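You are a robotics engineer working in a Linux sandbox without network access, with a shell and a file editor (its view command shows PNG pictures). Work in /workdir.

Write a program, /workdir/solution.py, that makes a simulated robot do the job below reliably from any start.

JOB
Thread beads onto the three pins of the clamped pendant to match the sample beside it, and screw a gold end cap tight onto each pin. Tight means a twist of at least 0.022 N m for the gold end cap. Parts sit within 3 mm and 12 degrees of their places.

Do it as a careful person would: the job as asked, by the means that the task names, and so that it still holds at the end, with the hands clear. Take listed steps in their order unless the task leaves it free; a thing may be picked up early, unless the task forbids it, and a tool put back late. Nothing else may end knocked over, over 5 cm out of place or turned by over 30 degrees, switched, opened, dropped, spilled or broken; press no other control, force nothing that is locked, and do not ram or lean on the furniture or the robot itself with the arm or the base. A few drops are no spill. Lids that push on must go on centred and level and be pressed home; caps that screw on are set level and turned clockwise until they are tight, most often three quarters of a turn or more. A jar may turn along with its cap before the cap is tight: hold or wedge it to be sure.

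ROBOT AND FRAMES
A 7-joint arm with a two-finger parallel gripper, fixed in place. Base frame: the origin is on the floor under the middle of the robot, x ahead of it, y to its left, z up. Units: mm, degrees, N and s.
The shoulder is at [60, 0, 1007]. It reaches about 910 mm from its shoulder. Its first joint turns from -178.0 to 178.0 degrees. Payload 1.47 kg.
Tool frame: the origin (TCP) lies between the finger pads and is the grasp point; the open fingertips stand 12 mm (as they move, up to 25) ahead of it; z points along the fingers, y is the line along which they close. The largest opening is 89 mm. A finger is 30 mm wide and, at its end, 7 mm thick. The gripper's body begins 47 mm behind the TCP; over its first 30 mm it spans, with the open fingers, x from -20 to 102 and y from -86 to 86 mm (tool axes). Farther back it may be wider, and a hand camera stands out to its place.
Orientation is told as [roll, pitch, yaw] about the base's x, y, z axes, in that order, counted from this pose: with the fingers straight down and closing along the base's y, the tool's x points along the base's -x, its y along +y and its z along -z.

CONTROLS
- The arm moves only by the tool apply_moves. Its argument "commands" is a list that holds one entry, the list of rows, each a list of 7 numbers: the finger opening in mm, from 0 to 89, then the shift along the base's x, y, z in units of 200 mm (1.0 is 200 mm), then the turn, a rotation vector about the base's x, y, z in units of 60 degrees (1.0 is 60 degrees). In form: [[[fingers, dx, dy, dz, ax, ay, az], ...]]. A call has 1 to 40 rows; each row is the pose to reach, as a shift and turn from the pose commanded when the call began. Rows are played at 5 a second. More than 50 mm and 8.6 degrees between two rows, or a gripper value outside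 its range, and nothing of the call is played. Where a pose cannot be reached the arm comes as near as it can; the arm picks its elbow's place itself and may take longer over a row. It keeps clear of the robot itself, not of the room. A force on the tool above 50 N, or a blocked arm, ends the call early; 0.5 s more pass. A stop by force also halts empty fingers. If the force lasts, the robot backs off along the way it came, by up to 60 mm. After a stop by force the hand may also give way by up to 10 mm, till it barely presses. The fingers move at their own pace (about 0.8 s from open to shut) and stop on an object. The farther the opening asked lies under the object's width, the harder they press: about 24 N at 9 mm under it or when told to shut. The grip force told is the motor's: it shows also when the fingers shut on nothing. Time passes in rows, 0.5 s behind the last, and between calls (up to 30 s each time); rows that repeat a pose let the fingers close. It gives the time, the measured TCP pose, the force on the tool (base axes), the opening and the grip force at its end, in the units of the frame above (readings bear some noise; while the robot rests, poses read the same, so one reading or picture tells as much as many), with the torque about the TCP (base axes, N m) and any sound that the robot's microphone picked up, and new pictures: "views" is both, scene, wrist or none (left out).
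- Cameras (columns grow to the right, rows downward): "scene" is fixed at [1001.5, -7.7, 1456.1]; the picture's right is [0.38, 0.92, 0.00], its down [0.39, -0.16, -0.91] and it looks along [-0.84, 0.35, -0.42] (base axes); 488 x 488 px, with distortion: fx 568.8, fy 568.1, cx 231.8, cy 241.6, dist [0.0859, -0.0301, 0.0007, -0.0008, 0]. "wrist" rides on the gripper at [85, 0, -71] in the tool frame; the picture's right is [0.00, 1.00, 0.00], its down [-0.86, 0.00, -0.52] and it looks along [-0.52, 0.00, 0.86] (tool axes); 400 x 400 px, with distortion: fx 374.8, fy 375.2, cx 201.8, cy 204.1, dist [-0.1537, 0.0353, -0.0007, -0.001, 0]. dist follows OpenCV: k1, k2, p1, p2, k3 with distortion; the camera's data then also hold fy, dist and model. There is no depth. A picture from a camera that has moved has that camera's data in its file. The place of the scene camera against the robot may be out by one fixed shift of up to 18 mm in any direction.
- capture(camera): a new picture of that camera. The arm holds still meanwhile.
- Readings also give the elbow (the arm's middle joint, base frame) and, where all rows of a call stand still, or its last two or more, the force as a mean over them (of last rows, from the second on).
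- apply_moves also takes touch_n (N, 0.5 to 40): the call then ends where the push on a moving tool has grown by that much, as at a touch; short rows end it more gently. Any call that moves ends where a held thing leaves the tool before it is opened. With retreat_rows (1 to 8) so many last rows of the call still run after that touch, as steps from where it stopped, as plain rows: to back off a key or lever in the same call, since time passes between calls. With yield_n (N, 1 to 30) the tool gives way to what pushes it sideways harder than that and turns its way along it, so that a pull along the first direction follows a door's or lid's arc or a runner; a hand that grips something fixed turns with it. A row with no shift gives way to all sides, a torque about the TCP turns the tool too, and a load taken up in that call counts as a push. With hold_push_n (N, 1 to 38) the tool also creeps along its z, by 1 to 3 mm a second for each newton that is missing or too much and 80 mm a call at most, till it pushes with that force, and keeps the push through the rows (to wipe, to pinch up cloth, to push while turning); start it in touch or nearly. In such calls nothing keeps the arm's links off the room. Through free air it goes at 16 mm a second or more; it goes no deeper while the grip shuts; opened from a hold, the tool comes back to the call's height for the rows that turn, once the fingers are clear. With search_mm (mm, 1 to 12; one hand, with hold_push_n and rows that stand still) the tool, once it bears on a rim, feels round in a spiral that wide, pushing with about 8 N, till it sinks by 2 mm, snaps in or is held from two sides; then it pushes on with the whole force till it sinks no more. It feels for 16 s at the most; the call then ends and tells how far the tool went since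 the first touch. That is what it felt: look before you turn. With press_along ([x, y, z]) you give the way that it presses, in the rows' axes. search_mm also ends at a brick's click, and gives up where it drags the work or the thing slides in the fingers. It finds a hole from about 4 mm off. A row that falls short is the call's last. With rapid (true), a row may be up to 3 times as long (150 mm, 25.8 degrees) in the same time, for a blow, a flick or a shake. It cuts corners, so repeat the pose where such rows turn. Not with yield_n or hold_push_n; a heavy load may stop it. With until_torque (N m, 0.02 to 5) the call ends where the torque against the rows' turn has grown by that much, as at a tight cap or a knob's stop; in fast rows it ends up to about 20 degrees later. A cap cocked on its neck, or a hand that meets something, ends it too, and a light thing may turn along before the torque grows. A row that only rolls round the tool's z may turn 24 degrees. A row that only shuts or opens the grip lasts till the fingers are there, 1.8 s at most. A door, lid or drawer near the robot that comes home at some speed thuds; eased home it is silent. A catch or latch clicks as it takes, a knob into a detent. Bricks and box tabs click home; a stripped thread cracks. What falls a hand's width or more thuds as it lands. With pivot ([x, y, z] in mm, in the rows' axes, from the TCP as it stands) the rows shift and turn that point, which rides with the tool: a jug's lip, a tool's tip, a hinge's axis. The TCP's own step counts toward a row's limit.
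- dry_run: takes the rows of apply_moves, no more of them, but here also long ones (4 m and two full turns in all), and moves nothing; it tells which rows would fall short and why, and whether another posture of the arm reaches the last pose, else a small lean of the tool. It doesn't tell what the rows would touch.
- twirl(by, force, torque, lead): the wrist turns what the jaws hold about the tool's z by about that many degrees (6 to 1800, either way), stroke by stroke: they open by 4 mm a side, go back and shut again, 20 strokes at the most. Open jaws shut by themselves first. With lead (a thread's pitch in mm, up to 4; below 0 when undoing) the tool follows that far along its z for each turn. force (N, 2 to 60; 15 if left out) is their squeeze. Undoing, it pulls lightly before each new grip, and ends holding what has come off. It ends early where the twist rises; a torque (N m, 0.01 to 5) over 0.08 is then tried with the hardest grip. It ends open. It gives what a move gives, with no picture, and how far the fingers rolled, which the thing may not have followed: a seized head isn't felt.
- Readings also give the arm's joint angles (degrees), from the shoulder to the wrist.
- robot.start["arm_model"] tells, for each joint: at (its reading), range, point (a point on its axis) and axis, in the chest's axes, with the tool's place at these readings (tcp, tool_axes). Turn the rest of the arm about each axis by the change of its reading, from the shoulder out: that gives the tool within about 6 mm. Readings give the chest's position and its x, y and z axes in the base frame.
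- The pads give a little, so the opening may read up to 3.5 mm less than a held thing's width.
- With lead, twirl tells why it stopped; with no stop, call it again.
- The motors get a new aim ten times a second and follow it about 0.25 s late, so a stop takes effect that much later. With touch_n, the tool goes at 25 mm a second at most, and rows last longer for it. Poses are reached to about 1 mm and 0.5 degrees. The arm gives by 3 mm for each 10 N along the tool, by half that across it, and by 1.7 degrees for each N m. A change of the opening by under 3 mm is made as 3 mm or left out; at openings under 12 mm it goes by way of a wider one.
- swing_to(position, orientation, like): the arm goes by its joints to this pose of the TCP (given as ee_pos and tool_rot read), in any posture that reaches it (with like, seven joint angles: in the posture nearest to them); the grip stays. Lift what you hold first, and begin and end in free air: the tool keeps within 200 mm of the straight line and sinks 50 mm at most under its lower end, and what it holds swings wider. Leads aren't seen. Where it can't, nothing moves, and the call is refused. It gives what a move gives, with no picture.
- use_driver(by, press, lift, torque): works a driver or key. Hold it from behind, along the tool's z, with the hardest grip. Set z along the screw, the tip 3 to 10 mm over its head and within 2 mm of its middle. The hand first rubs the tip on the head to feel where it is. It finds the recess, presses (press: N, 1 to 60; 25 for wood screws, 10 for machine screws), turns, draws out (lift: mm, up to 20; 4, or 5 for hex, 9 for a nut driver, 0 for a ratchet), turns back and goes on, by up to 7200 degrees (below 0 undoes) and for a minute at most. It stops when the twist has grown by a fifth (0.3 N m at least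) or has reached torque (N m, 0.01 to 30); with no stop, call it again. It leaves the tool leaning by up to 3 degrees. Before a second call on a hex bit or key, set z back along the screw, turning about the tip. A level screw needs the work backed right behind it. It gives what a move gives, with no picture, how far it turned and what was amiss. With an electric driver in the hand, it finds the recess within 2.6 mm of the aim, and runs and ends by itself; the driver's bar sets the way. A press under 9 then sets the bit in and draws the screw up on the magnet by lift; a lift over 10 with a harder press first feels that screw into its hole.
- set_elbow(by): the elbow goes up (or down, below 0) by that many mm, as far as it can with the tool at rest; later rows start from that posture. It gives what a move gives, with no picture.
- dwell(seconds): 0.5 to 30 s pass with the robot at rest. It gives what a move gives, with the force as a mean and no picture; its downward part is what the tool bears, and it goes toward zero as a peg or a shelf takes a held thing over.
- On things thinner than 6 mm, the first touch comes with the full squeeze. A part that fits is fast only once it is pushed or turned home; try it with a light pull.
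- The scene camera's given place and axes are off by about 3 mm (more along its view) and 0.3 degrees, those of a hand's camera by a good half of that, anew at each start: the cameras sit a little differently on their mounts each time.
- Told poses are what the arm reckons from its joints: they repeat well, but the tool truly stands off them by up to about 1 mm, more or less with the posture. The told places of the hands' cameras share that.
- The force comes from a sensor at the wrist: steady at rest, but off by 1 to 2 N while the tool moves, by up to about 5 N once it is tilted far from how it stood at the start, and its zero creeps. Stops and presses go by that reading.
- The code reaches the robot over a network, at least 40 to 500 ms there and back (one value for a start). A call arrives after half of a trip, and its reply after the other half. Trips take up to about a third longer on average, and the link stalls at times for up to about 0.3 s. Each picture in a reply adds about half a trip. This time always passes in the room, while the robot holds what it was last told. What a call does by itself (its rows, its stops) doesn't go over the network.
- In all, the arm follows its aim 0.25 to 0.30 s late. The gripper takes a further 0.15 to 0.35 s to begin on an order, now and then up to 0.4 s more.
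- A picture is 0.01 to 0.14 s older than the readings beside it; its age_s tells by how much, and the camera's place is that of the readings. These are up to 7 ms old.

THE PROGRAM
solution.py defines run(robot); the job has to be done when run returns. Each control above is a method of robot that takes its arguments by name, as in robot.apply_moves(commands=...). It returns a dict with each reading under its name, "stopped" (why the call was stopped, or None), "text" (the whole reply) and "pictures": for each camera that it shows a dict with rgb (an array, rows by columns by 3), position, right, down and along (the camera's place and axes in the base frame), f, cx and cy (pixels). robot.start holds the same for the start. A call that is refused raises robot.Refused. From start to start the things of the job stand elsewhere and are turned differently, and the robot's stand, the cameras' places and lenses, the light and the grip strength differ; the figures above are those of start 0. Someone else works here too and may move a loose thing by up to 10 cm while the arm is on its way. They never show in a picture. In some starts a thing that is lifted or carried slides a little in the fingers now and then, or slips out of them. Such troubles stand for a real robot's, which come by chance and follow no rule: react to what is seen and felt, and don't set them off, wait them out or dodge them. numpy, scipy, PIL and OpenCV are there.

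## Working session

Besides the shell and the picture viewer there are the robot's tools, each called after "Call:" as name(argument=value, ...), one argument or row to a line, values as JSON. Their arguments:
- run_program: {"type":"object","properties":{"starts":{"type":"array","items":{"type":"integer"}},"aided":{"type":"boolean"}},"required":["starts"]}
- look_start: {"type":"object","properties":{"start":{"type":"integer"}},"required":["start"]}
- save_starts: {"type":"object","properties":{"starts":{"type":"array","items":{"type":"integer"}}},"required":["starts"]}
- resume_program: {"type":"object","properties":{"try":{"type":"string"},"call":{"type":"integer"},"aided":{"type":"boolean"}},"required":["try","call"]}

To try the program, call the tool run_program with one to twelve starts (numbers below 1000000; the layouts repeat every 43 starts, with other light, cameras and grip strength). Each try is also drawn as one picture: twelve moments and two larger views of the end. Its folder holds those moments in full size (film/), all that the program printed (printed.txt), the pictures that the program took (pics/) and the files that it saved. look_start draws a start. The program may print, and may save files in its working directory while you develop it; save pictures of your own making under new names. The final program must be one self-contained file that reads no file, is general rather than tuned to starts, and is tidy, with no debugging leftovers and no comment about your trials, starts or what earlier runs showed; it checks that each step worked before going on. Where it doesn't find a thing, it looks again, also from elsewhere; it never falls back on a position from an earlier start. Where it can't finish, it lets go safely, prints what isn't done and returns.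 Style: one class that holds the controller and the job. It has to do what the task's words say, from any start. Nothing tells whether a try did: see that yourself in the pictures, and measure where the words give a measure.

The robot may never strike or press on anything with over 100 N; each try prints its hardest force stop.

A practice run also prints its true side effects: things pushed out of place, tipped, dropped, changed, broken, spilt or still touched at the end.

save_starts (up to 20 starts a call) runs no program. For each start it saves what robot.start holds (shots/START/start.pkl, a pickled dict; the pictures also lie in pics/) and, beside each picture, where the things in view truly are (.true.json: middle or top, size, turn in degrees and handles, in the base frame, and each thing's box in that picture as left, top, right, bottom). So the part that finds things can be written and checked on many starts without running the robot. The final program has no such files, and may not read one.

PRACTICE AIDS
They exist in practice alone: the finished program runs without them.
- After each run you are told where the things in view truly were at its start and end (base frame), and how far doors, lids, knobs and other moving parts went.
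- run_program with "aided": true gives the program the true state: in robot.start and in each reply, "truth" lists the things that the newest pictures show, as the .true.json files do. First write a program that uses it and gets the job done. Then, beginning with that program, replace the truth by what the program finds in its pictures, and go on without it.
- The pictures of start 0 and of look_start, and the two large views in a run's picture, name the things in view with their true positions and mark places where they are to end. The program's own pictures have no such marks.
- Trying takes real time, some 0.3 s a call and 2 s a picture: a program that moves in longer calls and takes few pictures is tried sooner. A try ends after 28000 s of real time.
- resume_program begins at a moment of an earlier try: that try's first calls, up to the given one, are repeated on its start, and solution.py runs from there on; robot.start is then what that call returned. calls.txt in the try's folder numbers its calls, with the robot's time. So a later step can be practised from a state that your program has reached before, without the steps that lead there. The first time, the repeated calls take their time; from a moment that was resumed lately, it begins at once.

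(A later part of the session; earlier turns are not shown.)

```bash
cd /workdir; cat src/0_head* src/1_geom* src/2_vision*
```

```text
"""Threads beads onto the clamped pendant to match the sample, and screws on the end caps.

Lengths are in mm and angles in degrees. A pose of the hand is [x, y, z, heading, lean]: the
heading is the bearing of the tool's x (the camera's side), and the lean tips the fingers
toward that bearing, so the fingers always close along a level line.
"""
from itertools import product
from types import SimpleNamespace

import cv2
import numpy as np
from scipy import ndimage
from scipy.optimize import least_squares
from scipy.spatial.transform import Rotation

UP = np.array([0.0, 0.0, 1.0])

# The hand, in tool axes.
FINGERTIP = 24.4
WIDE_OPEN = 88.0
CAMERA_PLACE = np.array([85.0, 0.0, -71.0])
CAMERA_TILT = 31.0
HOVER = 22.0

# Log-chroma (red against green, yellow against blue) as seen beside the neutral bench.
COLOURS = {
    "pink": (0.29, 0.12), "teal": (-0.82, -0.35), "purple": (0.43, -0.47),
    "blue": (-0.20, -0.75), "gold": (0.18, 0.54), "pale": (0.015, 0.08),
}

# Number of flat sides (0 for round), and the outline as (radius, height) about the middle.
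SHAPES = {
    "barrel": (0, [(5.9, -7.5), (6.6, -3.75), (6.8, 0.0), (6.6, 3.75), (5.9, 7.5)]),
    "round": (0, [(6.2, -6.75), (7.4, -4.5), (8.1, -2.25), (8.3, 0.0), (8.1, 2.25), (7.4, 4.5),
                  (6.2, 6.75)]),
    "ribbed": (0, [(5.6, -4.5), (7.0, -2.2), (7.5, 0.0), (7.0, 2.2), (5.6, 4.5)]),
    "cube": (4, [(8.2, -6.5), (9.0, -5.8), (9.0, 5.8), (8.2, 6.5)]),
    "hexagonal": (6, [(7.8, -6.0), (8.7, -5.2), (8.7, 5.2), (7.8, 6.0)]),
    "cap": (0, [(6.0, -7.1), (6.0, 1.6), (5.6, 3.7), (4.3, 5.5), (2.3, 6.7), (0.0, 7.1)]),
}
BORE_RADIUS = 2.2
BORE_SINK = 0.5

# Low things that pieces lie on or against: the bead boards and the clamp's round foot.
BOARD = 5.0
BOARD_HALF_WIDTH = 75.0
FOOT = 8.0
FOOT_RADIUS = 41.0

# An outline is traced on rays from the piece's middle, and predicted from its tangents.
RAY_ANGLES = np.arange(0.0, 360.0, 9.0)
RAY_STEPS = np.arange(0.0, 17.0, 0.2)
NORMAL_ANGLES = np.arange(0.0, 360.0, 3.0)
NEAR_NORMALS = (3 * np.arange(40)[:, None] + np.arange(-20, 21)) % 120
NEAR_COSINES = np.cos(np.radians(3.0 * np.arange(-20, 21))).astype(np.float32)

# The pendant: where its pins stand along it, and heights above the bench.
PIN_PLACES = (-34.0, 0.0, 34.0)
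SEAT_HEIGHT = 69.5
MIDDLE_PIN_HEIGHT = 140.0
TALLEST = 150.0

# What stands tall, as blocks of (half length, half width, foot, top).
CLAMP_BLOCKS = [(20, 20, 8, 45), (30, 16, 30, 62), (9, 30, 35, 60), (43, 8, 55, 128),
                (9, 9, 128, TALLEST)]
SAMPLE_BLOCKS = [(46, 31, 8, 46), (43, 9, 46, 128), (9, 9, 128, TALLEST)]

# Screwing a cap on: half a stroke's angle, the fingers' openings, and the twist taken as tight (N m).
STROKE = 135.0
CAP_OPEN = 18.0
CAP_SQUEEZE = 4.5
CAP_TORQUE = 0.045


class PendantJob:
    """The arm's controller, the hand camera's vision and the steps of the job."""

    def __init__(self, robot):
        self.robot = robot
        self.shoulder = np.add(robot.start["chest position"], robot.start["arm_model"]["point"][1])
        self.bench = self.shoulder[2] - 70
        self.cast = np.zeros(2, np.float32)
        self.mount = np.zeros(6)
        self.bias = np.zeros(6)
        self.opening = WIDE_OPEN
        self.fixtures = np.empty((0, 3))
        self.boards = []
        self.spots = []
        self.failed_grips = []
        self.pins = []
        self.grip = None
        self.random = np.random.default_rng(0)
        self.aim = None
        self.note(robot.start)

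    # ------------------------------------------------------------------ geometry

    @staticmethod
    def wrap(angle, period=360.0):
        return (angle + period / 2) % period - period / 2

    @staticmethod
    def unit(bearing):
        angle = np.radians(bearing)
        return np.stack([np.cos(angle), np.sin(angle), np.zeros_like(angle)], -1)

    @staticmethod
    def bearing(vector):
        return np.degrees(np.arctan2(vector[..., 1], vector[..., 0]))

    def plan_axes(self, turn):
        """Rows: the level direction of this bearing, and the one to its left."""
        return self.unit(np.array([turn, turn + 90.0]))

    def axes(self, pose):
        """The tool's x, y and z as the columns of a matrix, for one pose or many."""
        ahead, lean = self.unit(pose[..., 3]), np.radians(pose[..., 4])[..., None]
        return np.stack([ahead * np.cos(lean) + UP * np.sin(lean), self.unit(pose[..., 3] - 90),
                         ahead * np.sin(lean) - UP * np.cos(lean)], -1)

    # ------------------------------------------------------------------ pictures

    def add_view(self, picture, pose, opening):
        """Keeps a wrist picture together with its geometry, brightness and chroma."""
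        rgb = picture["rgb"].astype(np.float32)
        log = np.log(cv2.GaussianBlur(rgb, (0, 0), 0.7) + 4)
        light = log.mean(2)
        red, green, blue = np.moveaxis(log, 2, 0)
        x, y = (ndimage.gaussian_filter(np.log(rgb + 12), (0.8, 0.8, 0), order=order)
                for order in ((0, 1, 0), (1, 0, 0)))
        edges = np.dstack([(x * x).sum(2), (x * y).sum(2), (y * y).sum(2)])
        edges /= ndimage.maximum_filter(edges[..., 0] + edges[..., 2], 5)[..., None] + 0.02 ** 2
        view = SimpleNamespace(
            edges=edges, rgb=rgb, light=light - np.percentile(light, 85), pose=np.array(pose),
            chroma=np.dstack([red - green, (red + green) / 2 - blue]) - self.cast,
            told_place=np.array(picture["position"], float),
            told_axes=np.array([picture[k] for k in ("right", "down", "along")], float),
            focal=np.array([picture["f"], picture.get("fy", picture["f"])]),
            centre=np.array([picture["cx"], picture["cy"]]),
            dist=np.array(picture.get("dist", np.zeros(5)), float))
        self.mount_camera(view, self.mount)
        self.robot.keep(picture, pose, opening)  #dbg
        view.clear = np.ones(light.shape, np.float32)
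        for side in (-1, 1):
            finger = np.array(list(product((-17, 17), (opening / 2 - 0.5, opening / 2 + 14),
                                           (-12, FINGERTIP + 2)))) * [1, side, 1]
            pixels = self.project(view, pose[:3] + finger @ self.axes(pose).T)
            cv2.fillConvexPoly(view.clear, cv2.convexHull(pixels.astype(np.int32)), 0)
        return view

    def mount_camera(self, view, mount):
        """Corrects a view's place and axes by the bias, and by the camera's set on its mount."""
        tool = self.axes(view.pose)
        view.place = view.told_place + self.bias[:3] + tool @ mount[:3]
        turn = Rotation.from_rotvec(self.bias[3:] + tool @ mount[3:], degrees=True)
        view.axes = turn.apply(view.told_axes)

    def measure_bias(self, views):
        """The error in the camera's told pose that does not turn with the hand, from opposed views."""
        gaps = []
        for view in views:
            up, right, along = self.axes(view.pose - [0, 0, 0, 0, CAMERA_TILT]).T
            turn = Rotation.from_matrix(np.array([right, -up, along]).T @ view.told_axes)
            place = view.pose[:3] + self.axes(view.pose) @ CAMERA_PLACE
            gaps.append([*(place - view.told_place), *turn.as_rotvec(degrees=True)])
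        self.bias = np.mean(gaps, 0)
        print("bias", self.bias, np.std(gaps, 0))  #dbg

    @staticmethod
    def project(view, points):
        local = (points - view.place) @ view.axes.T
        depth = np.maximum(local[..., 2], 1.0)
        x, y = np.clip(local[..., 0] / depth, -1, 1), np.clip(local[..., 1] / depth, -1, 1)
        k1, k2, p1, p2, k3 = view.dist
        r2 = x * x + y * y
        gain = 1 + r2 * (k1 + r2 * (k2 + r2 * k3))
        bent = np.stack([x * gain + 2 * p1 * x * y + p2 * (r2 + 2 * x * x),
                         y * gain + 2 * p2 * x * y + p1 * (r2 + 2 * y * y)], -1)
        return bent * view.focal + view.centre

    def sample(self, view, image, points):
        """The image's values where the points are seen, and whether they are in sight."""
        pixels = self.project(view, points).astype(np.float32)
        table = pixels.reshape(-1, pixels.shape[-2], 2)
        values = cv2.remap(np.asarray(image, np.float32), table, None, cv2.INTER_LINEAR,
                           borderMode=cv2.BORDER_REPLICATE)
        seen = cv2.remap(view.clear, table, None, cv2.INTER_LINEAR) > 0.99
        return values.reshape(points.shape[:-1] + image.shape[2:]), seen.reshape(points.shape[:-1])

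    @staticmethod
    def level_grid(middle, reach, step, height):
        ticks = np.arange(-reach, reach + step / 2, step)
        x, y = np.meshgrid(middle[0] + ticks, middle[1] + ticks, indexing="ij")
        return np.dstack([x, y, np.full_like(x, height)])

    @staticmethod
    def tint(chroma, colour):
        """How surely each chroma is of this colour, from 0 to 1."""
        typical = np.array(COLOURS[colour], np.float32)
        size = np.linalg.norm(typical)
        amount = chroma @ typical / size ** 2
        astray = np.abs(chroma @ (typical[::-1] * [1, -1])) / size ** 2
        return (np.clip((amount - 0.25) / 0.35, 0, 1) * np.clip((3.0 - amount) / 0.5, 0, 1)
                * np.clip((0.4 * amount + 0.04 / size - astray) / 0.15, 0, 1))

    def feature(self, view, name):
        """How surely each pixel is dark, plain (bench or board) or of a colour, from 0 to 1."""
        if name in COLOURS:
            return self.tint(view.chroma, name)
        dark = np.clip((-0.85 - view.light) / 0.3, 0, 1)
        if name == "dark":
            return dark
        return (1 - dark) * np.clip((0.09 - np.linalg.norm(view.chroma, axis=2)) / 0.04, 0, 1)

    def balance_colours(self, views):
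        """Takes the colour of the bright parts of these views as neutral from now on."""
        shift = np.median(np.concatenate([v.chroma[v.light > -0.3] for v in views]), axis=0)
        self.cast = self.cast + shift
        for view in views:
            view.chroma = view.chroma - shift

    def measure_bench(self, views, middle):
        """The height at which the edges in several views lie best upon one another."""
        edges = [np.minimum(ndimage.gaussian_gradient_magnitude(v.light, 1.2), 0.04) for v in views]
        heights = self.shoulder[2] + np.arange(-160.0, 30.0, 1.0)
        agreement = []
        for height in heights:
            grid = self.level_grid(middle, 240, 3, height)
            maps = [self.sample(v, e, grid) for v, e in zip(views, edges)]
            agreement.append(sum(
                np.corrcoef(a[seen_a & seen_b], b[seen_a & seen_b])[0, 1]
                for (a, seen_a), (b, seen_b) in zip(maps, maps[1:])))
        return heights[np.nanargmax(agreement)]

    def locate(self, views, pattern, middle, reach=480, step=3):
        """Finds a thing given as groups of (feature, height, plan points), all of which must show.

        Returns its place on the bench, its turn, and how well it matched (0 to 1).
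        """
        layers = []
        for name, height, _ in pattern:
            grid = self.level_grid(middle, reach, step, self.bench + height)
            maps = [self.sample(v, cv2.GaussianBlur(self.feature(v, name), (0, 0), 1.5), grid)
                    for v in views]
            layers.append((sum(m * seen for m, seen in maps)
                           / (sum(seen for _, seen in maps) + 0.3)).astype(np.float32))
        best = SimpleNamespace(match=-1.0)
        for turn in np.arange(0.0, 180.0, 4.0):
            match = 1.0
            for layer, (_, _, points) in zip(layers, pattern):
                shifts = np.array(points) @ self.plan_axes(turn)[:, :2] / step
                match = match * np.mean([cv2.warpAffine(
                    layer, np.array([[1, 0, -j], [0, 1, -i]]), layer.shape) for i, j in shifts], 0)
            cell = np.unravel_index(match.argmax(), match.shape)
            if match[cell] ** (1 / len(pattern)) > best.match:
                best = SimpleNamespace(match=match[cell] ** (1 / len(pattern)), turn=turn,
                                       place=np.append(grid[cell][:2], self.bench))
        return best

    def find_boards(self, views):
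        """The bead boards: squares of their size with a straight edge along every side."""
        step = 1.5
        grid = self.level_grid(self.clamp.place, 330, step, self.bench + BOARD)
        total, count = 0, 0.5
        for view in views:
            light, seen = self.sample(view, view.light, grid)
            x, y = (ndimage.gaussian_filter(light, 1.0, order=order) for order in ((1, 0), (0, 1)))
            total += seen * (x + 1j * y) ** 2 / (x * x + y * y + 0.015 ** 2)
            count += seen
        plan = self.level_grid((0, 0), 111, step, 0)
        marks, turns = [], np.arange(0.0, 90.0, 1.5)
        for turn in turns:
            along, across = np.moveaxis(np.abs(plan @ self.plan_axes(turn).T), 2, 0)
            sides = (np.maximum(1 - np.abs(np.maximum(along, across) - BOARD_HALF_WIDTH) / step, 0)
                     * np.sign(along - across))
            edges = (total / count * np.exp(-2j * np.radians(turn))).real
            marks.append(cv2.filter2D(edges, -1, sides / np.abs(sides).sum(),
                                      borderType=cv2.BORDER_CONSTANT))
        best = np.max(marks, 0)
        peaks = (best > 0.45) & (best == ndimage.maximum_filter(best, 121))
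        print("boards", grid[peaks][:, :2].ravel(), turns[np.argmax(marks, 0)[peaks]], best[peaks], np.sort(best[best == ndimage.maximum_filter(best, 121)])[-3:])  #dbg
        return [SimpleNamespace(place=place, turn=turn)
                for place, turn in zip(grid[peaks], turns[np.argmax(marks, 0)[peaks]])]

    def spot_pieces(self, view):
        """Bead-sized patches of colour that lie on the open bench in this view."""
        height = self.bench + 9
        distance = (height - view.place[2]) / view.axes[2, 2]
        grid = self.level_grid(view.place + distance * view.axes[2], round(0.7 * distance), 1,
                               height)
        chroma, seen = self.sample(view, view.chroma, grid)
        plain, _ = self.sample(view, self.feature(view, "plain"), grid)
        coded = np.clip(128 + 1000 * chroma * (plain > 0.3)[..., None], 0, 255).astype(np.uint8)
        chroma = chroma - (np.dstack([cv2.medianBlur(coded[..., k].copy(), 41)
                                      for k in (0, 1)]) - 128.0) / 1000
        span = np.hypot(*np.mgrid[-17:18, -17:18])

        def mean_over(zone, image):
            return cv2.filter2D((image * seen).astype(np.float32), -1, zone / zone.sum(),
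                                borderType=cv2.BORDER_CONSTANT)

        core, ring = span <= 6, (span >= 13) & (span <= 17)
        around = np.maximum(mean_over(ring, seen), 0.6)
        free = np.clip(mean_over(ring, plain) / around / 0.7, 0, 1) * (mean_over(core, seen) > 0.99)
        spots = []
        for colour in COLOURS:
            tint = self.tint(chroma, colour)
            score = (mean_over(core, tint) - 1.5 * mean_over(ring, tint) / around) * free
            score = cv2.GaussianBlur(score, (0, 0), 2.5)
            peaks = (score > 0.45) & (score == ndimage.maximum_filter(score, 15))
            spots += [SimpleNamespace(place=place, colour=colour, strength=strength, shape=None)
                      for place, strength in zip(grid[peaks], score[peaks])]
        spots.sort(key=lambda spot: -spot.strength)
        return [spot for k, spot in enumerate(spots)
                if all(np.linalg.norm(spot.place - other.place) > 11 for other in spots[:k])]
```

```bash
cd /workdir; cat src/3_motion* src/4_setup*
```

```text
    # ------------------------------------------------------------------ moving

    def azimuth(self, point):
        return self.bearing(point[..., :2] - self.shoulder[:2])

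    def unwound(self, pose):
        """The same pose with its heading counted from straight out, as the last joint turns."""
        pose = np.array(pose, float)
        outward = self.azimuth(pose)
        pose[..., 3] = outward + self.wrap(pose[..., 3] - outward)
        return pose

    def note(self, reply):
        """Takes in a reply's readings, and keeps track of the pose that was last commanded."""
        self.reply = reply
        place = np.array(reply["ee_pos"], float)
        turn = Rotation.from_euler("xyz", reply["tool_rot"], degrees=True) * Rotation.from_quat(
            [0, 1, 0, 0])
        tool = turn.as_matrix()
        self.pose = self.unwound([*place, self.bearing(tool[:, 1]) + 90,
                                  np.degrees(np.arctan2(tool[2, 0], -tool[2, 2]))])
        self.width = reply["gripper_width"]
        if self.aim is not None and not reply["stopped"]:
            lag, twist = place - self.aim[0], (turn * self.aim[1].inv()).as_rotvec(degrees=True)
            if np.linalg.norm(lag) < 1.2 and np.linalg.norm(twist) < 1.0:
                place = self.aim[0] + lag / 4
                turn = Rotation.from_rotvec(twist / 4, degrees=True) * self.aim[1]
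        self.aim = place, turn
        return reply

    def aim_at(self, pose):
        self.aim = pose[:3], Rotation.from_matrix(self.axes(pose))

    def rows_for(self, poses):
        turns = Rotation.from_matrix(self.axes(poses)) * self.aim[1].inv()
        return np.column_stack([np.full(len(poses), self.opening), (poses[:, :3] - self.aim[0]) / 200,
                                turns.as_rotvec(degrees=True) / 60]).tolist()

    def send(self, poses, **options):
        poses = np.array(poses, float)
        reply = self.robot.apply_moves(commands=[self.rows_for(poses)], **options)
        self.aim_at(poses[-1])
        return self.note(reply)

    def steps_along(self, waypoints, start=None, stride=44.0):
        """Poses, one row apart, on the straight lines through the waypoints."""
        steps, here = [], self.pose if start is None else start
        for goal in self.unwound(waypoints):
            gap = goal - here
            count = max(np.linalg.norm(gap[:3]) / stride, np.linalg.norm(gap[3:]) / 7.3)
            if count > 1e-3 or not steps:
                steps += list(np.linspace(here, goal, int(count) + 2)[1:])
            here = goal
        return np.array(steps)

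    def move(self, *waypoints, stride=44.0, rest=0, **options):
        """Goes through the waypoints; tells whether the hand got to the last one."""
        steps = self.steps_along(waypoints, stride=stride)
        views = options.pop("views", "none")
        while len(steps):
            turned = np.linalg.norm(steps[:, 3:] - self.pose[3:], axis=1)
            count = int(np.clip(np.argmax(np.append(turned, 999) > 100), 1, 36))
            part, steps = steps[:count], steps[count:]
            if not len(steps):
                part, options["views"] = np.vstack([part] + [part[-1]] * rest), views
            self.send(part, **options)
            gap = self.pose - part[-1]
            if self.reply["stopped"] or np.linalg.norm(gap[:3]) > 4 or np.linalg.norm(self.wrap(gap[3:])) > 2:
                return False
        return True

    def shifted(self, shift, pose=None):
        return (self.pose if pose is None else pose) + np.append(shift, [0, 0])

    def withdrawn(self, pose, distance):
        """The pose drawn back along the fingers by one distance or several."""
        return pose - np.multiply.outer(distance, np.append(self.axes(pose)[:, 2], [0, 0]))

    def set_fingers(self, opening, rest=1, **options):
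        self.opening = opening
        self.note(self.robot.apply_moves(commands=[[[opening] + [0.0] * 6] * (1 + rest)], **options))

    def swing_home(self, azimuth):
        """Brings the arm into its working posture, elbow up, high over the bench."""
        pose = self.holding_pose(self.shoulder + 450 * self.unit(azimuth) + 340 * UP, CAMERA_PLACE,
                                 azimuth, CAMERA_TILT)
        for _ in range(2):
            try:
                reply = self.robot.swing_to(
                    position=pose[:3].tolist(), like=[float(azimuth), -20.0, 0.0, 90.0, 0.0, 80.0, 0.0],
                    orientation=[0.0, CAMERA_TILT, float(self.wrap(azimuth - 180))])
                self.aim_at(pose)
                self.note(reply)
                return
            except self.robot.Refused:
                print("swing refused")  #dbg
                self.note(self.robot.set_elbow(by=200))
                self.move(self.raised(self.pose, self.lowest(pose)), pose)

    # ------------------------------------------------------------------ keeping clear

    @staticmethod
    def hand_boxes(opening):
        """Boxes round the hand as (least, greatest) corners in tool axes, for y of either sign."""
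        half = opening / 2
        return np.array([
            [(-15, -1, 3), (15, half + 7.5, FINGERTIP)],
            [(-16, -1, -22), (16, half + 15, 3)],
            [(-15, -1, -33), (15, min(half + 33, 80), -22)],
            [(-15, -1, -62), (15, min(half + 52, 86), -33)],
            [(-24, -1, -80), (33, 53, -44)],
            [(-38, -1, -150), (38, 53, -80)],
            [(-58, -1, -133), (-38, 30, -83)],
            [(33, -1, -133), (106, 17, -62)],
            [(-70, -1, -300), (70, 70, -150)]])

    def clearance(self, poses, opening, points):
        """For each pose, the gap between the hand and the nearest of the points."""
        gaps = np.full(len(poses), 99.0)
        if len(points):
            local = ((points - poses[:, None, :3]) @ self.axes(poses)).astype(np.float32)
            x, y, z = local[..., 0], np.abs(local[..., 1]), local[..., 2]
            for least, most in self.hand_boxes(opening).tolist():
                outside = np.maximum.reduce([least[0] - x, x - most[0], y - most[1],
                                             least[2] - z, z - most[2]])
                gaps = np.minimum(gaps, outside.min(1))
        return gaps

    def lowest(self, poses):
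        """The height of the hand's lowest corner."""
        corners = np.array([(x, 0, z) for box in self.hand_boxes(WIDE_OPEN)
                            for x, z in product(box[:, 0], box[:, 2])])
        return poses[..., 2] + (self.axes(poses)[..., 2, :] @ corners.T).min(-1)

    def reach_left(self, poses):
        """How much farther the arm could stretch, fold or turn its last joint, whichever is least."""
        along = self.axes(poses)[..., 2]
        wrist = poses[..., :3] - 247 * along - self.shoulder
        axial = np.sum(wrist * along, -1)
        radial = np.linalg.norm(wrist - axial[..., None] * along, axis=-1) - 76
        return np.minimum.reduce([
            630 - np.hypot(axial, radial), np.linalg.norm(wrist[..., :2], axis=-1) - 190,
            160 - np.abs(self.wrap(poses[..., 3] - self.bearing(wrist)))])

    def raised(self, pose, floor):
        """The pose lifted until the hand is above the floor, and drawn in as the reach requires."""
        pose = self.shifted(max(floor - self.lowest(pose), 0) * UP, pose)
        inward = np.outer(np.arange(0, 200, 5), np.append(-self.unit(self.azimuth(pose)), [0, 0]))
        return (pose + inward)[np.argmax(self.reach_left(pose + inward) > 0)]

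    def way_to(self, goal, opening):
        """Waypoints of the lowest way to the goal that keeps clear of the clamp and the sample."""
        ends = self.clearance(np.array([self.pose, goal]), opening, self.fixtures)
        for height in (35, 70, 105, TALLEST + 15):
            line = np.linspace(*(self.raised(pose, self.bench + height) for pose in (self.pose, goal)), 5)
            way = [self.raised(pose, self.bench + height) for pose in line] + [goal]
            steps = self.steps_along(way, stride=12)
            if (self.clearance(steps, opening, self.fixtures).min() > min(12, ends.min() - 1)
                    and self.reach_left(steps).min() > -10):
                break
        return way

    def travel(self, goal, opening=None, **options):
        """Goes to the goal, by way of the working posture if the arm has wound itself up."""
        self.opening = self.opening if opening is None else opening
        joints = self.reply["joint angles"]
        for afresh in (abs(joints[2]) > (50 if self.grip is None else 85) or joints[5] < 8, True):
            if afresh:
                self.move(self.raised(self.pose, self.bench + TALLEST + 70))
                self.swing_home(self.azimuth(goal))
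            if self.move(*self.way_to(self.unwound(goal), max(self.opening, self.width)), **options):
                return True
            print("travel short", self.pose, goal, self.reply["stopped"])  #dbg
            if self.reply["stopped"]:
                break
        return False

    def lower(self, *stages, touch=3.0, along=-UP):
        """Goes straight on in stages of (distance, step); tells whether something stopped it."""
        depths = [0.0]
        for distance, step in stages:
            if distance > 0:
                depths += list(depths[-1] + np.linspace(0, distance, int(distance / step) + 2)[1:])
        poses = np.append(self.aim[0], self.pose[3:]) + np.outer(depths[1:] + depths[-1:], [*along, 0, 0])
        return bool(self.send(poses, touch_n=touch)["stopped"])

    def rise(self, height):
        self.move(self.raised(self.pose, self.lowest(self.pose) + height))

    def add_fixture(self, thing, blocks):
        """Enters a tall thing as blocks of (half length, half width, foot, top) about its place."""
        for length, width, foot, top in blocks:
            x, y, z = np.meshgrid(*(np.linspace(a, b, int((b - a) / 9) + 2) for a, b in (
                (-length, length), (-width, width), (foot, top))))
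            shell = (abs(x) == length) | (abs(y) == width) | (z == top)
            points = np.column_stack([x[shell], y[shell]]) @ self.plan_axes(thing.turn)
            self.fixtures = np.vstack([self.fixtures, thing.place + points + np.outer(z[shell], UP)])

    # ------------------------------------------------------------------ looking

    def holding_pose(self, place, local, heading, lean=0.0):
        """The hand's pose that brings a point given in tool axes to this place."""
        pose = np.array([*place, heading, lean], float)
        pose[:3] -= self.axes(pose) @ local
        return pose

    def viewing_pose(self, target, heading, lean, distance, right=0.0, down=0.0):
        """The pose from which the target is seen at this distance, so far off the picture's middle."""
        looking = self.axes(np.array([0, 0, 0, heading, lean - CAMERA_TILT], float))
        place = target - looking @ [-down, right, distance]
        return self.holding_pose(place, CAMERA_PLACE, heading, lean)

    def look(self, pose, opening=None):
        """A wrist picture from this pose, or from as near to it as the hand gets."""
        self.travel(pose, opening, rest=2, views="wrist")
        return self.picture()

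    def picture(self):
        shown = self.reply.get("pictures") or self.robot.capture(camera="wrist")["pictures"]
        return self.add_view(shown["wrist"], self.pose, self.width)

    # ------------------------------------------------------------------ finding the work

    def look_down(self, places, heading, height):
        """Pictures from straight above these places, or from as near to them as the arm gets."""
        poses = [self.holding_pose(np.append(place[:2], self.bench + height), CAMERA_PLACE, heading,
                                   CAMERA_TILT) for place in places]
        return [self.look(self.raised(pose, self.bench + TALLEST + 50), WIDE_OPEN) for pose in poses]

    def find_clamp(self):
        """Looks over the bench, first where the scene camera points, until the clamp shows."""
        scene = self.robot.start["pictures"]["scene"]
        place, along = np.array(scene["position"]), np.array(scene["along"])
        first = self.azimuth(place + along * (self.bench + TALLEST - place[2]) / along[2])
        circle = self.unit(np.arange(0.0, 360.0, 30.0))[:, :2]
        pattern = [("dark", 6, 35 * circle), ("plain", 3, 50 * circle),
                   ("gold", SEAT_HEIGHT - 2, [(x, 0) for x in (-34, -17, 0, 17, 34)])]
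        for turn in (0, 40, -40, 80, -80, 120, -120):
            azimuth = np.clip(first + turn, -140, 140)
            self.swing_home(azimuth)
            outward, left = self.plan_axes(azimuth)
            middle = self.shoulder + 460 * outward
            views = self.look_down([middle + y * left for y in (-120, 0, 120)], azimuth, 420)
            self.balance_colours(views)
            self.bench = self.measure_bench(views, middle)
            clamp = self.locate(views, pattern, middle)
            print("clamp", clamp, self.bench, self.cast)  #dbg
            if clamp.match > 0.55:
                self.enter_clamp(clamp)
                return
            self.bench = self.shoulder[2] - 70
        raise RuntimeError("the clamp was not found")

    def enter_clamp(self, clamp):
        """Notes where the clamp stands, and the bearing across its pins that leads away from the robot."""
        azimuth = self.azimuth(clamp.place)
        self.clamp, self.outward = clamp, azimuth + self.wrap(clamp.turn + 90 - azimuth, 180)
        self.fixtures = self.fixtures[:0]
        self.add_fixture(clamp, CLAMP_BLOCKS)

    def pin_strip(self, view, foot, heights, reach):
        """The picture on an upright strip through a pin, facing the camera: rows are heights."""
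        across = self.unit(self.bearing(foot - view.place) + 90)
        offsets = np.arange(-reach, reach + 0.05, 0.1)
        points = foot + heights[:, None, None] * UP + offsets[:, None] * across
        return points, self.sample(view, view.rgb, points)[0], self.sample(view, view.chroma, points)[0]

    def sight_pin(self, view, foot, reach):
        """The direction of a pin's middle line in the camera's own axes."""
        points, rgb, chroma = self.pin_strip(view, foot, np.arange(14.0, 42.0, 0.7), reach)
        middle = ndimage.gaussian_filter1d(self.tint(chroma, "gold").mean(0), 8)[30:-30].argmax() + 30
        near = slice(middle - 30, middle + 31)
        rgb = rgb[:, near]
        behind = np.linspace(rgb[:, :5].mean(1), rgb[:, -5:].mean(1), rgb.shape[1], axis=1)
        unlike = np.median(np.linalg.norm(rgb - behind, axis=2), axis=0)
        cover = np.clip(unlike / (0.4 * unlike.max() + 1e-6) - 0.4, 1e-6, 1)
        line = cover @ points[:, near].mean(0) / cover.sum()
        return view.axes @ (line - view.place)

    def measure_pins(self):
        """Places the three pins, and the camera on its mount, by sight and then by touch."""
        pattern = [("gold", SEAT_HEIGHT + up, [(x, 0)]) for x in PIN_PLACES for up in (12, 22, 32)]
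        for distance in (182, 200):
            target = self.clamp.place + (SEAT_HEIGHT + 30) * UP
            poses = [self.viewing_pose(target, self.outward + turn, 0, distance, right)
                     for turn, right in ((-90, -65), (-90, 65), (0, 0), (90, -65), (90, 65))]
            views = [self.look(self.raised(pose, self.bench + TALLEST)) for pose in poses]
            self.measure_bias(views[:2] + views[3:])
            for view in views:
                self.mount_camera(view, self.mount)
            row = self.locate(views, pattern, self.clamp.place, reach=65, step=1)
            print("row", row)  #dbg
            if row.match > 0.15:
                self.enter_clamp(row)
            if not self.fit_pins(views):
                continue
            seen = self.pins[1].tip
            self.travel(self.holding_pose(seen + 7 * UP, [0, 11.5, FINGERTIP], self.outward + 90), 16)
            touched = self.lower((14, 1.3))
            felt = self.pose[2] - FINGERTIP
            self.rise(20)
            print("felt", touched, seen, felt)  #dbg
            if touched:
                self.mount[2] += seen[2] - felt
                self.bench = self.clamp.place[2] = felt - MIDDLE_PIN_HEIGHT
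                if self.fit_pins(views):
                    return
        raise RuntimeError("the pins could not be made out")

    def fit_pins(self, views):
        """Fits the pins and the camera's mount to the views; tells whether they agree."""
        feet = (self.clamp.place + SEAT_HEIGHT * UP
                + np.outer(PIN_PLACES, self.unit(self.outward + 90)))

        def misses(guess):
            gaps = []
            for view, seen in zip(views, sights):
                self.mount_camera(view, guess[:6])
                rays = self.unit(self.bearing(seen @ view.axes) + 90)[:, :2]
                gaps += list(np.sum((guess[6:].reshape(3, 2) - view.place[:2]) * rays, 1))
            return np.concatenate([gaps, 0.1 * guess[:2], [10 * (guess[2] - self.mount[2])], guess[3:6]])

        mount = self.mount
        for view in views:
            self.mount_camera(view, mount)
        for reach in (8, 6, 4):
            sights = [np.array([self.sight_pin(view, foot, reach) for foot in feet]) for view in views]
            fit = least_squares(misses, np.append(mount, feet[:, :2]), loss="soft_l1", f_scale=0.2)
            mount, feet[:, :2] = fit.x[:6], fit.x[6:].reshape(3, 2)
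            error = np.median(np.abs(misses(fit.x)[:-6]))
        print("pins", feet.ravel(), mount, error)  #dbg
        spacing = np.linalg.norm(np.diff(feet, axis=0), axis=1)
        if error > 0.4 or np.abs(spacing - np.diff(PIN_PLACES)).max() > 1.5:
            return False
        self.mount = mount
        self.enter_clamp(SimpleNamespace(place=feet[1] - SEAT_HEIGHT * UP,
                                         turn=self.bearing(feet[2] - feet[0])))
        self.pins = [SimpleNamespace(tip=self.sight_tip(views, foot), top=foot[2], side=side,
                                     beads=0, capped=False)
                     for foot, side in zip(feet, (-90, 90, 90))]
        return True

    def sight_tip(self, views, foot):
        """Where a pin ends: up to there it differs from what lies to either side of it."""
        heights, tips = np.arange(15.0, 95.0, 0.25), []
        for view in views:
            _, rgb, _ = self.pin_strip(view, foot, heights, 2.5)
            unlike = np.minimum(*(np.linalg.norm(rgb[:, 17:34] - rgb[:, [side]], axis=2).mean(1)
                                  for side in (0, -1)))
            tips.append(heights[np.cumsum(
                np.minimum(unlike / np.median(unlike[:80]), 0.8) - 0.4).argmax()])
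        print("tips", foot[2] + np.array(tips))  #dbg
        return foot + np.median(tips) * UP

    def survey(self, number=0):
        """Looks down on the bench to both sides of the clamp; later rounds look from elsewhere."""
        outward, left = self.plan_axes(self.outward)
        ahead, aside = ((0, 0), (110, 60), (-70, -60))[number % 3]
        places = [self.clamp.place + ahead * outward + (aside + y) * left
                  for y in np.linspace(-330, 330, 6)]
        if np.linalg.norm(places[0] - self.pose[:3]) > np.linalg.norm(places[-1] - self.pose[:3]):
            places.reverse()
        return self.look_down(places, self.outward, 400)

    def find_sample(self):
        stand = [(x, y) for x in (-36, 0, 36) for y in (-22, 22)]
        around = [(x, y) for x in (-60, 0, 60) for y in (-45, 45)] + [(-60, 0), (60, 0)]
        pattern = [("gold", height, [(x, 0)]) for x, height in zip(PIN_PLACES, (121, 142, 121))]
        pattern += [("dark", 42, stand), ("plain", 3, around)]
        views = []
        for number in range(3):
            views += self.survey(number)
            sample = self.locate(views, pattern, self.clamp.place)
            print("sample", sample)  #dbg
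            if sample.match > 0.6:
                self.model = sample
                self.add_fixture(sample, SAMPLE_BLOCKS)
                self.enter_spots(views)
                self.overview, self.boards = views, self.find_boards(views)
                return
        raise RuntimeError("the sample was not found")

    def in_sight(self, place, target, margin):
        """Whether the line from the target to a camera's place passes the clamp and the sample."""
        line = (place - target) / np.linalg.norm(place - target)
        along = (self.fixtures - target) @ line
        beside = np.linalg.norm(self.fixtures - target - np.outer(along, line), axis=1)
        return not np.any((along > 12) & (beside < margin))

    def enter_spots(self, views):
        """Adds the pieces that these views show to those known, by colour and rough place."""
        for view in views:
            for spot in self.spot_pieces(view):
                if not self.in_sight(view.place, spot.place, 9):
                    continue
                known = [s for s in self.spots if np.linalg.norm(s.place[:2] - spot.place[:2]) < 13]
                if not known:
                    self.spots.append(spot)
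                elif known[0].strength < spot.strength:
                    vars(known[0]).update(vars(spot))

    def free_to_look(self, poses):
        return ((self.reach_left(poses) > 0) & (self.lowest(poses) > self.bench + 30)
                & (self.clearance(poses, WIDE_OPEN, self.fixtures) > 12))

    def side_views(self, thing, angles, earlier=()):
        """Slanting pictures of a row of pins, from about these angles off its front or back."""
        target = thing.place + (SEAT_HEIGHT + 38) * UP
        poses = self.unwound([self.viewing_pose(target, heading, lean, distance, 0, down)
                              for heading in thing.turn + np.arange(0, 360, 9)
                              for distance in (178, 190, 205, 225)
                              for lean, down in ((-25, 20), (-12, 35), (0, 45))])
        poses = poses[self.free_to_look(poses)]
        sights = target - poses[:, :3] - self.axes(poses) @ CAMERA_PLACE
        askew = self.wrap(self.bearing(sights) - thing.turn - 90, 180)
        views = list(earlier)
        for angle in angles:
            stale = sum(np.abs(self.wrap(self.bearing(sights) - self.bearing(target - view.place))) < 10
                        for view in views)
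            cost = (1.5 * np.abs(askew - angle) + 3 * np.maximum(np.abs(askew) - 45, 0) + 40 * stale
                    + np.linalg.norm(sights, axis=1) / 2 - sights[:, 2] / 3
                    + np.abs(poses[:, 3:] - self.pose[3:]).sum(1) / 15)
            views.append(self.look(poses[cost.argmin()], WIDE_OPEN))
        return views

    def close_views(self, target, earlier):
        """Two near pictures of a place on the bench, one steep and one slanting, from a new side."""
        options = []
        for heading, lean, distance in product(self.outward + np.arange(-180, 180, 30),
                                               (0, -20, 20, 40), (160, 185, 215, 250, 300)):
            pair = self.unwound([self.viewing_pose(target, heading, lean, distance, -45, -45),
                                 self.viewing_pose(target, heading, lean, distance + 15, 35, 30)])
            stale = sum(abs(self.wrap(heading - view.pose[3])) < 50 for view in earlier)
            options.append((4 * distance + 150 * stale + 6 * abs(lean) + abs(pair[0, 3] - self.pose[3]),
                            pair))
        options.sort(key=lambda option: option[0])
        for margin, (_, pair) in product((14, 7), options):
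            if self.free_to_look(pair).all() and all(
                    self.in_sight(p[:3] + self.axes(p) @ CAMERA_PLACE, target, margin) for p in pair):
                return [self.look(pose, WIDE_OPEN) for pose in pair]
        return []
```

```bash
cd /workdir; cat src/5_fit*
```

```text
    # ------------------------------------------------------------------ telling pieces apart

    def outline_map(self, view, middle, colour=None):
        """Rays from a piece's middle across the line of sight, rated for where its colour ends."""
        distance = np.linalg.norm(middle - view.place)
        sight = (middle - view.place) / distance
        across = np.cross(view.axes[1], sight)
        across /= np.linalg.norm(across)
        plane = np.array([across, np.cross(sight, across)])
        chart = SimpleNamespace(view=view, middle=middle, sight=sight, rating=None,
                                rays=self.unit(RAY_ANGLES)[:, :2] @ plane,
                                normals=self.unit(NORMAL_ANGLES)[:, :2] @ plane - 7.5 / distance * sight)
        if colour:
            points = middle + chart.rays[:, None] * RAY_STEPS[:, None]
            rgb, seen = self.sample(view, view.rgb, points)
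            chroma = ndimage.gaussian_filter1d(self.sample(view, view.chroma, points)[0], 0.6, 0, mode="wrap")
            ground = np.median(chroma[:, RAY_STEPS > 13], axis=(0, 1))
            own = self.tint(chroma - np.clip(ground, -0.03, 0.03), colour) * seen
            gain = np.cumsum(own - 0.35, 1) * RAY_STEPS[1]
            gain -= gain.max(1, keepdims=True)
            edge = np.linalg.norm(ndimage.gaussian_filter1d(rgb, 1.0, 1, order=1), axis=2) * np.exp(gain / 0.7)
            chart.rating = edge / (edge.max(1, keepdims=True) + 0.3) + 0.1 * np.maximum(gain, -4)
        return chart

    def stances(self, guesses):
        """Middles, bore axes and the two directions across them, from rows of
        [x, y, z, bearing of the axis, its tilt, spin about it]."""
        tilt, spin = np.radians(guesses[:, 4:5]), np.radians(guesses[:, 5:6])
        ahead, left = self.unit(guesses[:, 3]), self.unit(guesses[:, 3] + 90)
        axis, down = ahead * np.sin(tilt) + UP * np.cos(tilt), ahead * np.cos(tilt) - UP * np.sin(tilt)
        return (guesses[:, :3], axis, down * np.cos(spin) + left * np.sin(spin),
                left * np.cos(spin) - down * np.sin(spin))

    def extent(self, shape, guesses, directions):
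        """How far each guessed piece reaches from its middle in each direction."""
        sides, outline = SHAPES[shape]
        along, flat, other = (v @ directions.T for v in self.stances(guesses)[1:])
        spread = np.hypot(flat, other)
        if sides:
            sector = 2 * np.pi / sides
            spread = spread * np.cos(np.arctan2(other, flat) % sector - sector / 2)
        return np.maximum.reduce([radius * spread + height * along for radius, height in outline])

    def outline_radii(self, shape, guesses, chart):
        support = (self.extent(shape, guesses, chart.normals)
                   + (guesses[:, :3] - chart.middle) @ chart.normals.T)
        nearness = (1 / np.maximum(support, 0.5)).astype(np.float32)
        return 1 / (nearness[:, NEAR_NORMALS] * NEAR_COSINES).max(2)

    def bore_match(self, shape, guesses, chart):
        """Above zero where the bore should show and is dark, below zero where it is not."""
        middle, axis, flat, other = self.stances(guesses)
        facing = axis @ -chart.sight
        end = middle + axis * np.sign(facing)[:, None] * (SHAPES[shape][1][-1][1] - BORE_SINK)
        circle = self.unit(np.arange(0.0, 360.0, 36.0))
        spokes = circle[:, :1] * flat[:, None] + circle[:, 1:2] * other[:, None]
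        radii = np.array([BORE_RADIUS - 0.6, BORE_RADIUS + 0.7, 4.0, 5.8])[:, None, None]
        light, _ = self.sample(chart.view, chart.view.light, end[:, None, None] + radii * spokes[:, None])
        contrast = np.tanh((light[:, 1] - light[:, 0]) / 0.5).mean(1) - 0.25
        if shape == "ribbed":
            # The metal bead's hollow end mirrors the dark above it, out to its bright rim.
            contrast = 0.5 * contrast + np.tanh((light[:, 3] - light[:, 2]) / 0.5).mean(1) + 0.1
        shows = np.clip((np.abs(facing) - 0.2) / 0.3, 0, 1)
        return contrast * shows * ((facing < 0) | (shape != "cap"))

    def edge_match(self, view, points, tangents):
        """About 1 where a sharp edge runs through a point along its tangent, less where none does."""
        run = self.project(view, points + 0.1 * tangents) - self.project(view, points)
        x, y = np.moveaxis(run / np.linalg.norm(run, axis=-1, keepdims=True), -1, 0)
        xx, xy, yy = np.moveaxis(self.sample(view, view.edges, points)[0], -1, 0)
        return xx + yy - 3 * (xx * x * x + 2 * xy * x * y + yy * y * y)

    def outline_match(self, shape, guesses, chart):
        """For each guess and ray, how well the picture bears out the guessed outline."""
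        radii = np.minimum(self.outline_radii(shape, guesses, chart), RAY_STEPS[-2])
        points = chart.middle + chart.rays * radii[..., None]
        marks = self.edge_match(chart.view, points, np.roll(points, 1, 1) - np.roll(points, -1, 1))
        if chart.rating is None:
            return marks
        part, whole = np.modf(radii / RAY_STEPS[1])
        ray, whole = np.arange(len(chart.rays)), whole.astype(int)
        return 0.5 * marks + 0.7 * (chart.rating[ray, whole] * (1 - part) + chart.rating[ray, whole + 1] * part)

    def match(self, shape, guesses, charts):
        """How well each guessed piece explains the pictures; about 1 when it fits."""
        return np.mean([self.outline_match(shape, guesses, chart).mean(1)
                        + 0.4 * self.bore_match(shape, guesses, chart) for chart in charts], 0)

    def maximise(self, rate, least, most, size=48, rounds=45):
        """Differential evolution within the bounds: the best guess and its rating."""
        flock = self.random.uniform(least, most, (6 * size, len(least)))
        marks = rate(flock)
        kept = np.argsort(-marks)[:size]
        flock, marks = flock[kept], marks[kept]
        for _ in range(rounds):
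            leader = flock[np.argsort(-marks)[self.random.integers(size // 5, size=size)]]
            one, other = flock[self.random.integers(size, size=(2, size))]
            pace = self.random.uniform(0.4, 0.9, (size, 1))
            trial = np.clip(flock + pace * (leader - flock + one - other), least, most)
            trial_marks = rate(trial)
            better = trial_marks > marks
            flock[better], marks[better] = trial[better], trial_marks[better]
        return flock[marks.argmax()], marks.max()

    def resting(self, shape, guesses):
        """The same guesses, with the height counted to the middle instead of the lowest point."""
        return guesses + self.extent(shape, guesses, -UP[None]) * [0, 0, 1, 0, 0, 0]

    def shapes_of(self, colour):
        """The shapes that come in this colour: only caps are gold, and ribbed beads are silver."""
        if colour == "gold":
            return ["cap"]
        return ["barrel", "round", "cube", "hexagonal"] + ["ribbed"] * (colour == "pale")

    def fit_shapes(self, spot, views):
        """Fits every shape, standing, leaning and lying, to a spot in near views; best first."""
        charts = [self.outline_map(view, spot.place, spot.colour) for view in views]

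        def rate(guesses):
            off_level = np.abs(np.abs(guesses[:, 2] - self.bench - BOARD / 2) - BOARD / 2)
            return self.match(shape, self.resting(shape, guesses), charts) - 0.03 * off_level ** 2

        fits = []
        for shape in self.shapes_of(spot.colour):
            spin = 360 / SHAPES[shape][0] if SHAPES[shape][0] else 0
            ranges = [("standing", (0, 0, 0), (BOARD, 0, 0, spin), 0.0),
                      ("leaning", (0, 21, 0), (0, 360, 40, spin), 0.08)]
            ranges += [("lying", (bearing - 10, 90, 0), (BOARD, bearing + 100, 90, 0), 0.03)
                       for bearing in range(0, 360 if shape == "cap" else 180, 90)]
            for stance, least, (step, *most), doubt in ranges:
                guess, mark = self.maximise(rate, [*(spot.place[:2] - 5), self.bench - 1.5, *least],
                                            [*(spot.place[:2] + 5), self.bench + step + 1.5, *most])
                fits.append(SimpleNamespace(
                    shape=shape, stance=stance, spot=spot, views=views, mark=mark - doubt,
                    ground=guess[2], guess=self.resting(shape, guess[None])[0]))
        return sorted(fits, key=lambda fit: -fit.mark)

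    def refit(self, piece, view, middle, slack):
        """Fits a known piece near a pose, within a slack for each number of its guess."""
        chart = self.outline_map(view, middle[:3], piece.spot.colour)
        return self.maximise(lambda g: self.match(piece.shape, g, [chart]),
                             middle - slack, middle + slack, 32, 25)

    def inspect(self, spot):
        """Looks closely at a spot until it is clear what lies there and how; None if nothing."""
        views = []
        for _ in range(3):
            fresh = self.close_views(spot.place, views)
            if not fresh:
                break
            again = [s.place for s in self.spot_pieces(fresh[0]) if s.colour == spot.colour
                     and np.linalg.norm(s.place - spot.place) < 22]
            if again and not views:
                spot.place = again[0]
            views += fresh
            best, *others = self.fit_shapes(spot, views)
            rival = next(fit for fit in others if (fit.shape, fit.stance) != (best.shape, best.stance)
                         or abs(self.wrap(fit.guess[3] - best.guess[3], 180)) > 40)
            print("inspect", spot.colour, spot.place, best.shape, best.stance, best.guess, round(best.ground - self.bench, 1), round(best.mark, 2), "|", rival.shape, rival.stance, round(rival.mark, 2))  #dbg
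            if best.mark < 0.35:
                break
            spot.place, spot.shape = best.guess[:3], best.shape
            if best.mark > rival.mark + 0.05 or len(views) == 6:
                return best
        self.forget(spot)
        return None

    def forget(self, spot):
        self.spots = [other for other in self.spots if other is not spot]

    def find_piece(self, colour, shape):
        """A fresh fit of a piece of this kind; looks over the bench again where none is known."""
        for number in range(5):
            if number == 3:
                self.spots = [spot for spot in self.spots if spot.colour != colour]
            if number:
                self.enter_spots(self.survey(number - 1))
            for _ in range(8):
                spots = [s for s in self.spots if s.colour == colour and s.shape in (None, shape)]
                if not spots:
                    break
                spot = min(spots, key=lambda s: (s.shape is None, s.strength < 0.56,
                                                 np.linalg.norm(s.place - self.pose[:3])))
                piece = self.inspect(spot)
                if piece is not None and piece.shape == shape:
                    return piece
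                if piece is None and spot.strength > 0.56:
                    self.enter_spots(self.look_down([spot.place], self.outward, 330))
        raise RuntimeError(f"no {colour} {shape} piece was found")

    # ------------------------------------------------------------------ reading a row of beads

    def place_sample(self, views):
        """Sets the sample's place and turn exactly, by its three gold caps."""
        golds = [cv2.GaussianBlur(self.feature(view, "gold"), (0, 0), 1.5) for view in views]
        heights = np.outer([pin.tip[2] - self.bench + 1 for pin in self.pins], UP)
        across, up = (v.ravel() for v in np.meshgrid([-8, -4.5, 0, 4.5, 8], [-4, 0, 3, 10]))
        inside = (np.abs(across) < 6) & (up < 7)

        def places(guesses):
            return (self.model.place + guesses[:, None] * [1, 1, 0] + heights
                    + np.array(PIN_PLACES)[:, None] * self.unit(self.model.turn + guesses[:, 2:]))

        def rate(guesses):
            caps, total = places(guesses), 0
            for view, gold in zip(views, golds):
                right = self.unit(self.bearing(self.model.place - view.place) + 90)
                tint, _ = self.sample(view, gold, caps[:, :, None] + np.outer(across, right) + np.outer(up, UP))
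                total += tint[..., inside].mean((1, 2)) - tint[..., ~inside].mean((1, 2))
            return total / len(views)

        guess, _ = self.maximise(rate, [-12, -12, -20], [12, 12, 20])
        tops = []
        for cap in places(guess[None])[0]:
            charts = [self.outline_map(view, cap, "gold") for view in views]
            middle, slack = np.append(cap, [0, 0, 0]), np.array([4, 4, 0, 0, 0, 0])
            tops.append(self.maximise(lambda g: self.match("cap", g, charts),
                                      middle - slack, middle + slack)[0][:2])
        self.model.place[:2], self.model.turn = np.mean(tops, 0), self.bearing(tops[2] - tops[0])
        print("placed", self.model.place, self.model.turn, np.linalg.norm(np.diff(tops, axis=0), axis=1))  #dbg

    def near_side(self, view, foot):
        """Points on the side of a threaded bead that faces the camera, given its lower end."""
        toward, right = self.plan_axes(self.bearing(view.place - foot))
        across, up = np.meshgrid(np.linspace(-4, 4, 17), [2.5, 4.0, 5.5])
        return foot + 6.5 * toward + across[..., None] * right + up[..., None] * UP

    def threaded_match(self, shape, guesses, charts):
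        """How well the lower outline and the upright edges of a threaded bead show."""
        sides, (radius, half) = SHAPES[shape][0], SHAPES[shape][1][-1]
        total = 0
        for chart in charts:
            shown = chart.rays[:, 2] / chart.rays[:, 2].max() < np.sin(np.arctan((2 * half - 6) / 7))
            total += self.outline_match(shape, guesses, chart)[:, shown].mean(1)
            if sides:
                corners = self.unit(guesses[:, 3:4] + guesses[:, 5:6] + (np.arange(sides) + 0.5) * 360 / sides)
                points = (guesses[:, None, None, :3] + (radius + 0.9) * corners[:, :, None]
                          + np.outer([-3, -1, 1, 3], UP))
                facing = corners @ -chart.sight > 0.55
                total += 0.25 * ((self.edge_match(chart.view, points, UP).mean(2) - 0.12) * facing).sum(1)
        return total / len(charts)

    def read_bead(self, views, foot, turn):
        """The bead whose lower end is at this point, with its lead over the next likeliest shape."""
        patches = [(view, self.near_side(view, foot)) for view in views]
        chroma = np.array([self.sample(view, view.chroma, points)[0] for view, points in patches])
        light = np.array([self.sample(view, view.light, points)[0] for view, points in patches])
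        tints = {c: self.tint(chroma, c).mean() for c in COLOURS if c not in ("pale", "gold")}
        colour = max(tints, key=tints.get) if max(tints.values()) > 0.3 else "pale"
        stripes = np.median(np.abs(np.diff(light, axis=2)))
        print("  tints", round(max(tints.values()), 2), round(stripes, 3), end=" ")  #dbg
        if colour == "pale" and stripes > 0.045:
            return SimpleNamespace(colour=colour, shape="ribbed", spin=0, lead=1, middle=foot + 4.5 * UP)
        charts = [self.outline_map(view, foot + 3 * UP) for view in views]
        fits = []
        for shape in ("barrel", "round", "cube", "hexagonal"):
            sides, half = SHAPES[shape][0], SHAPES[shape][1][-1][1]
            middle = np.array([*(foot + half * UP), turn, 0, 90])
            slack = np.array([1.1, 1.1, 1.4, 0, 0, 180 / sides if sides else 0])
            guess, mark = self.maximise(lambda g: self.threaded_match(shape, g, charts),
                                        middle - slack, middle + slack, 32, 25)
            fits.append(SimpleNamespace(colour=colour, shape=shape, spin=guess[5] - 90, mark=mark,
                                        middle=guess[:3]))
        best, *others = sorted(fits, key=lambda fit: -fit.mark)
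        best.lead = best.mark - others[0].mark
        print(colour, best.shape, round(best.spin), others[0].shape[:3], round(best.mark, 2), round(best.lead, 2), best.middle - foot - SHAPES[best.shape][1][-1][1] * UP)  #dbg
        return best

    def read_stack(self, views, foot, top, turn):
        """The beads on one pin, from the bottom up."""
        beads = []
        while foot[2] < top - 5:
            beads.append(self.read_bead(views, foot, turn))
            half = SHAPES[beads[-1].shape][1][-1][1]
            foot = np.append(foot[:2], (foot[2] + half + beads[-1].middle[2]) / 2 + half + 0.1)
        return beads

    def read_sample(self):
        views = self.side_views(self.model, (-35, 0, 35))
        views = self.side_views(self.model, (25, 10, -20), views)
        self.place_sample(views)
        self.enter_clamp(self.clamp)
        self.add_fixture(self.model, SAMPLE_BLOCKS)
        turn = self.outward + 90 + self.wrap(self.model.turn - self.outward - 90, 180)
        for pin, along in zip(self.pins, PIN_PLACES):
            foot = self.model.place + along * self.unit(turn) + (SEAT_HEIGHT + 1.2) * UP
            pin.wanted = self.read_stack(views, foot, pin.tip[2] - 6, turn)
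        outer = [("pink", "barrel"), ("teal", "cube"), ("pale", "round")]  #dbg
        middle = [("pale", "ribbed"), ("purple", "hexagonal"), ("pink", "round"), ("blue", "barrel"), ("pale", "cube")]  #dbg
        for pin, wanted in zip(self.pins, (outer, middle, outer)):  #dbg
            if [(b.colour, b.shape) for b in pin.wanted] != wanted: print("MISREAD"); pin.wanted = [SimpleNamespace(colour=c, shape=s, spin=15 * (s == "hexagonal")) for c, s in wanted]  #dbg
```

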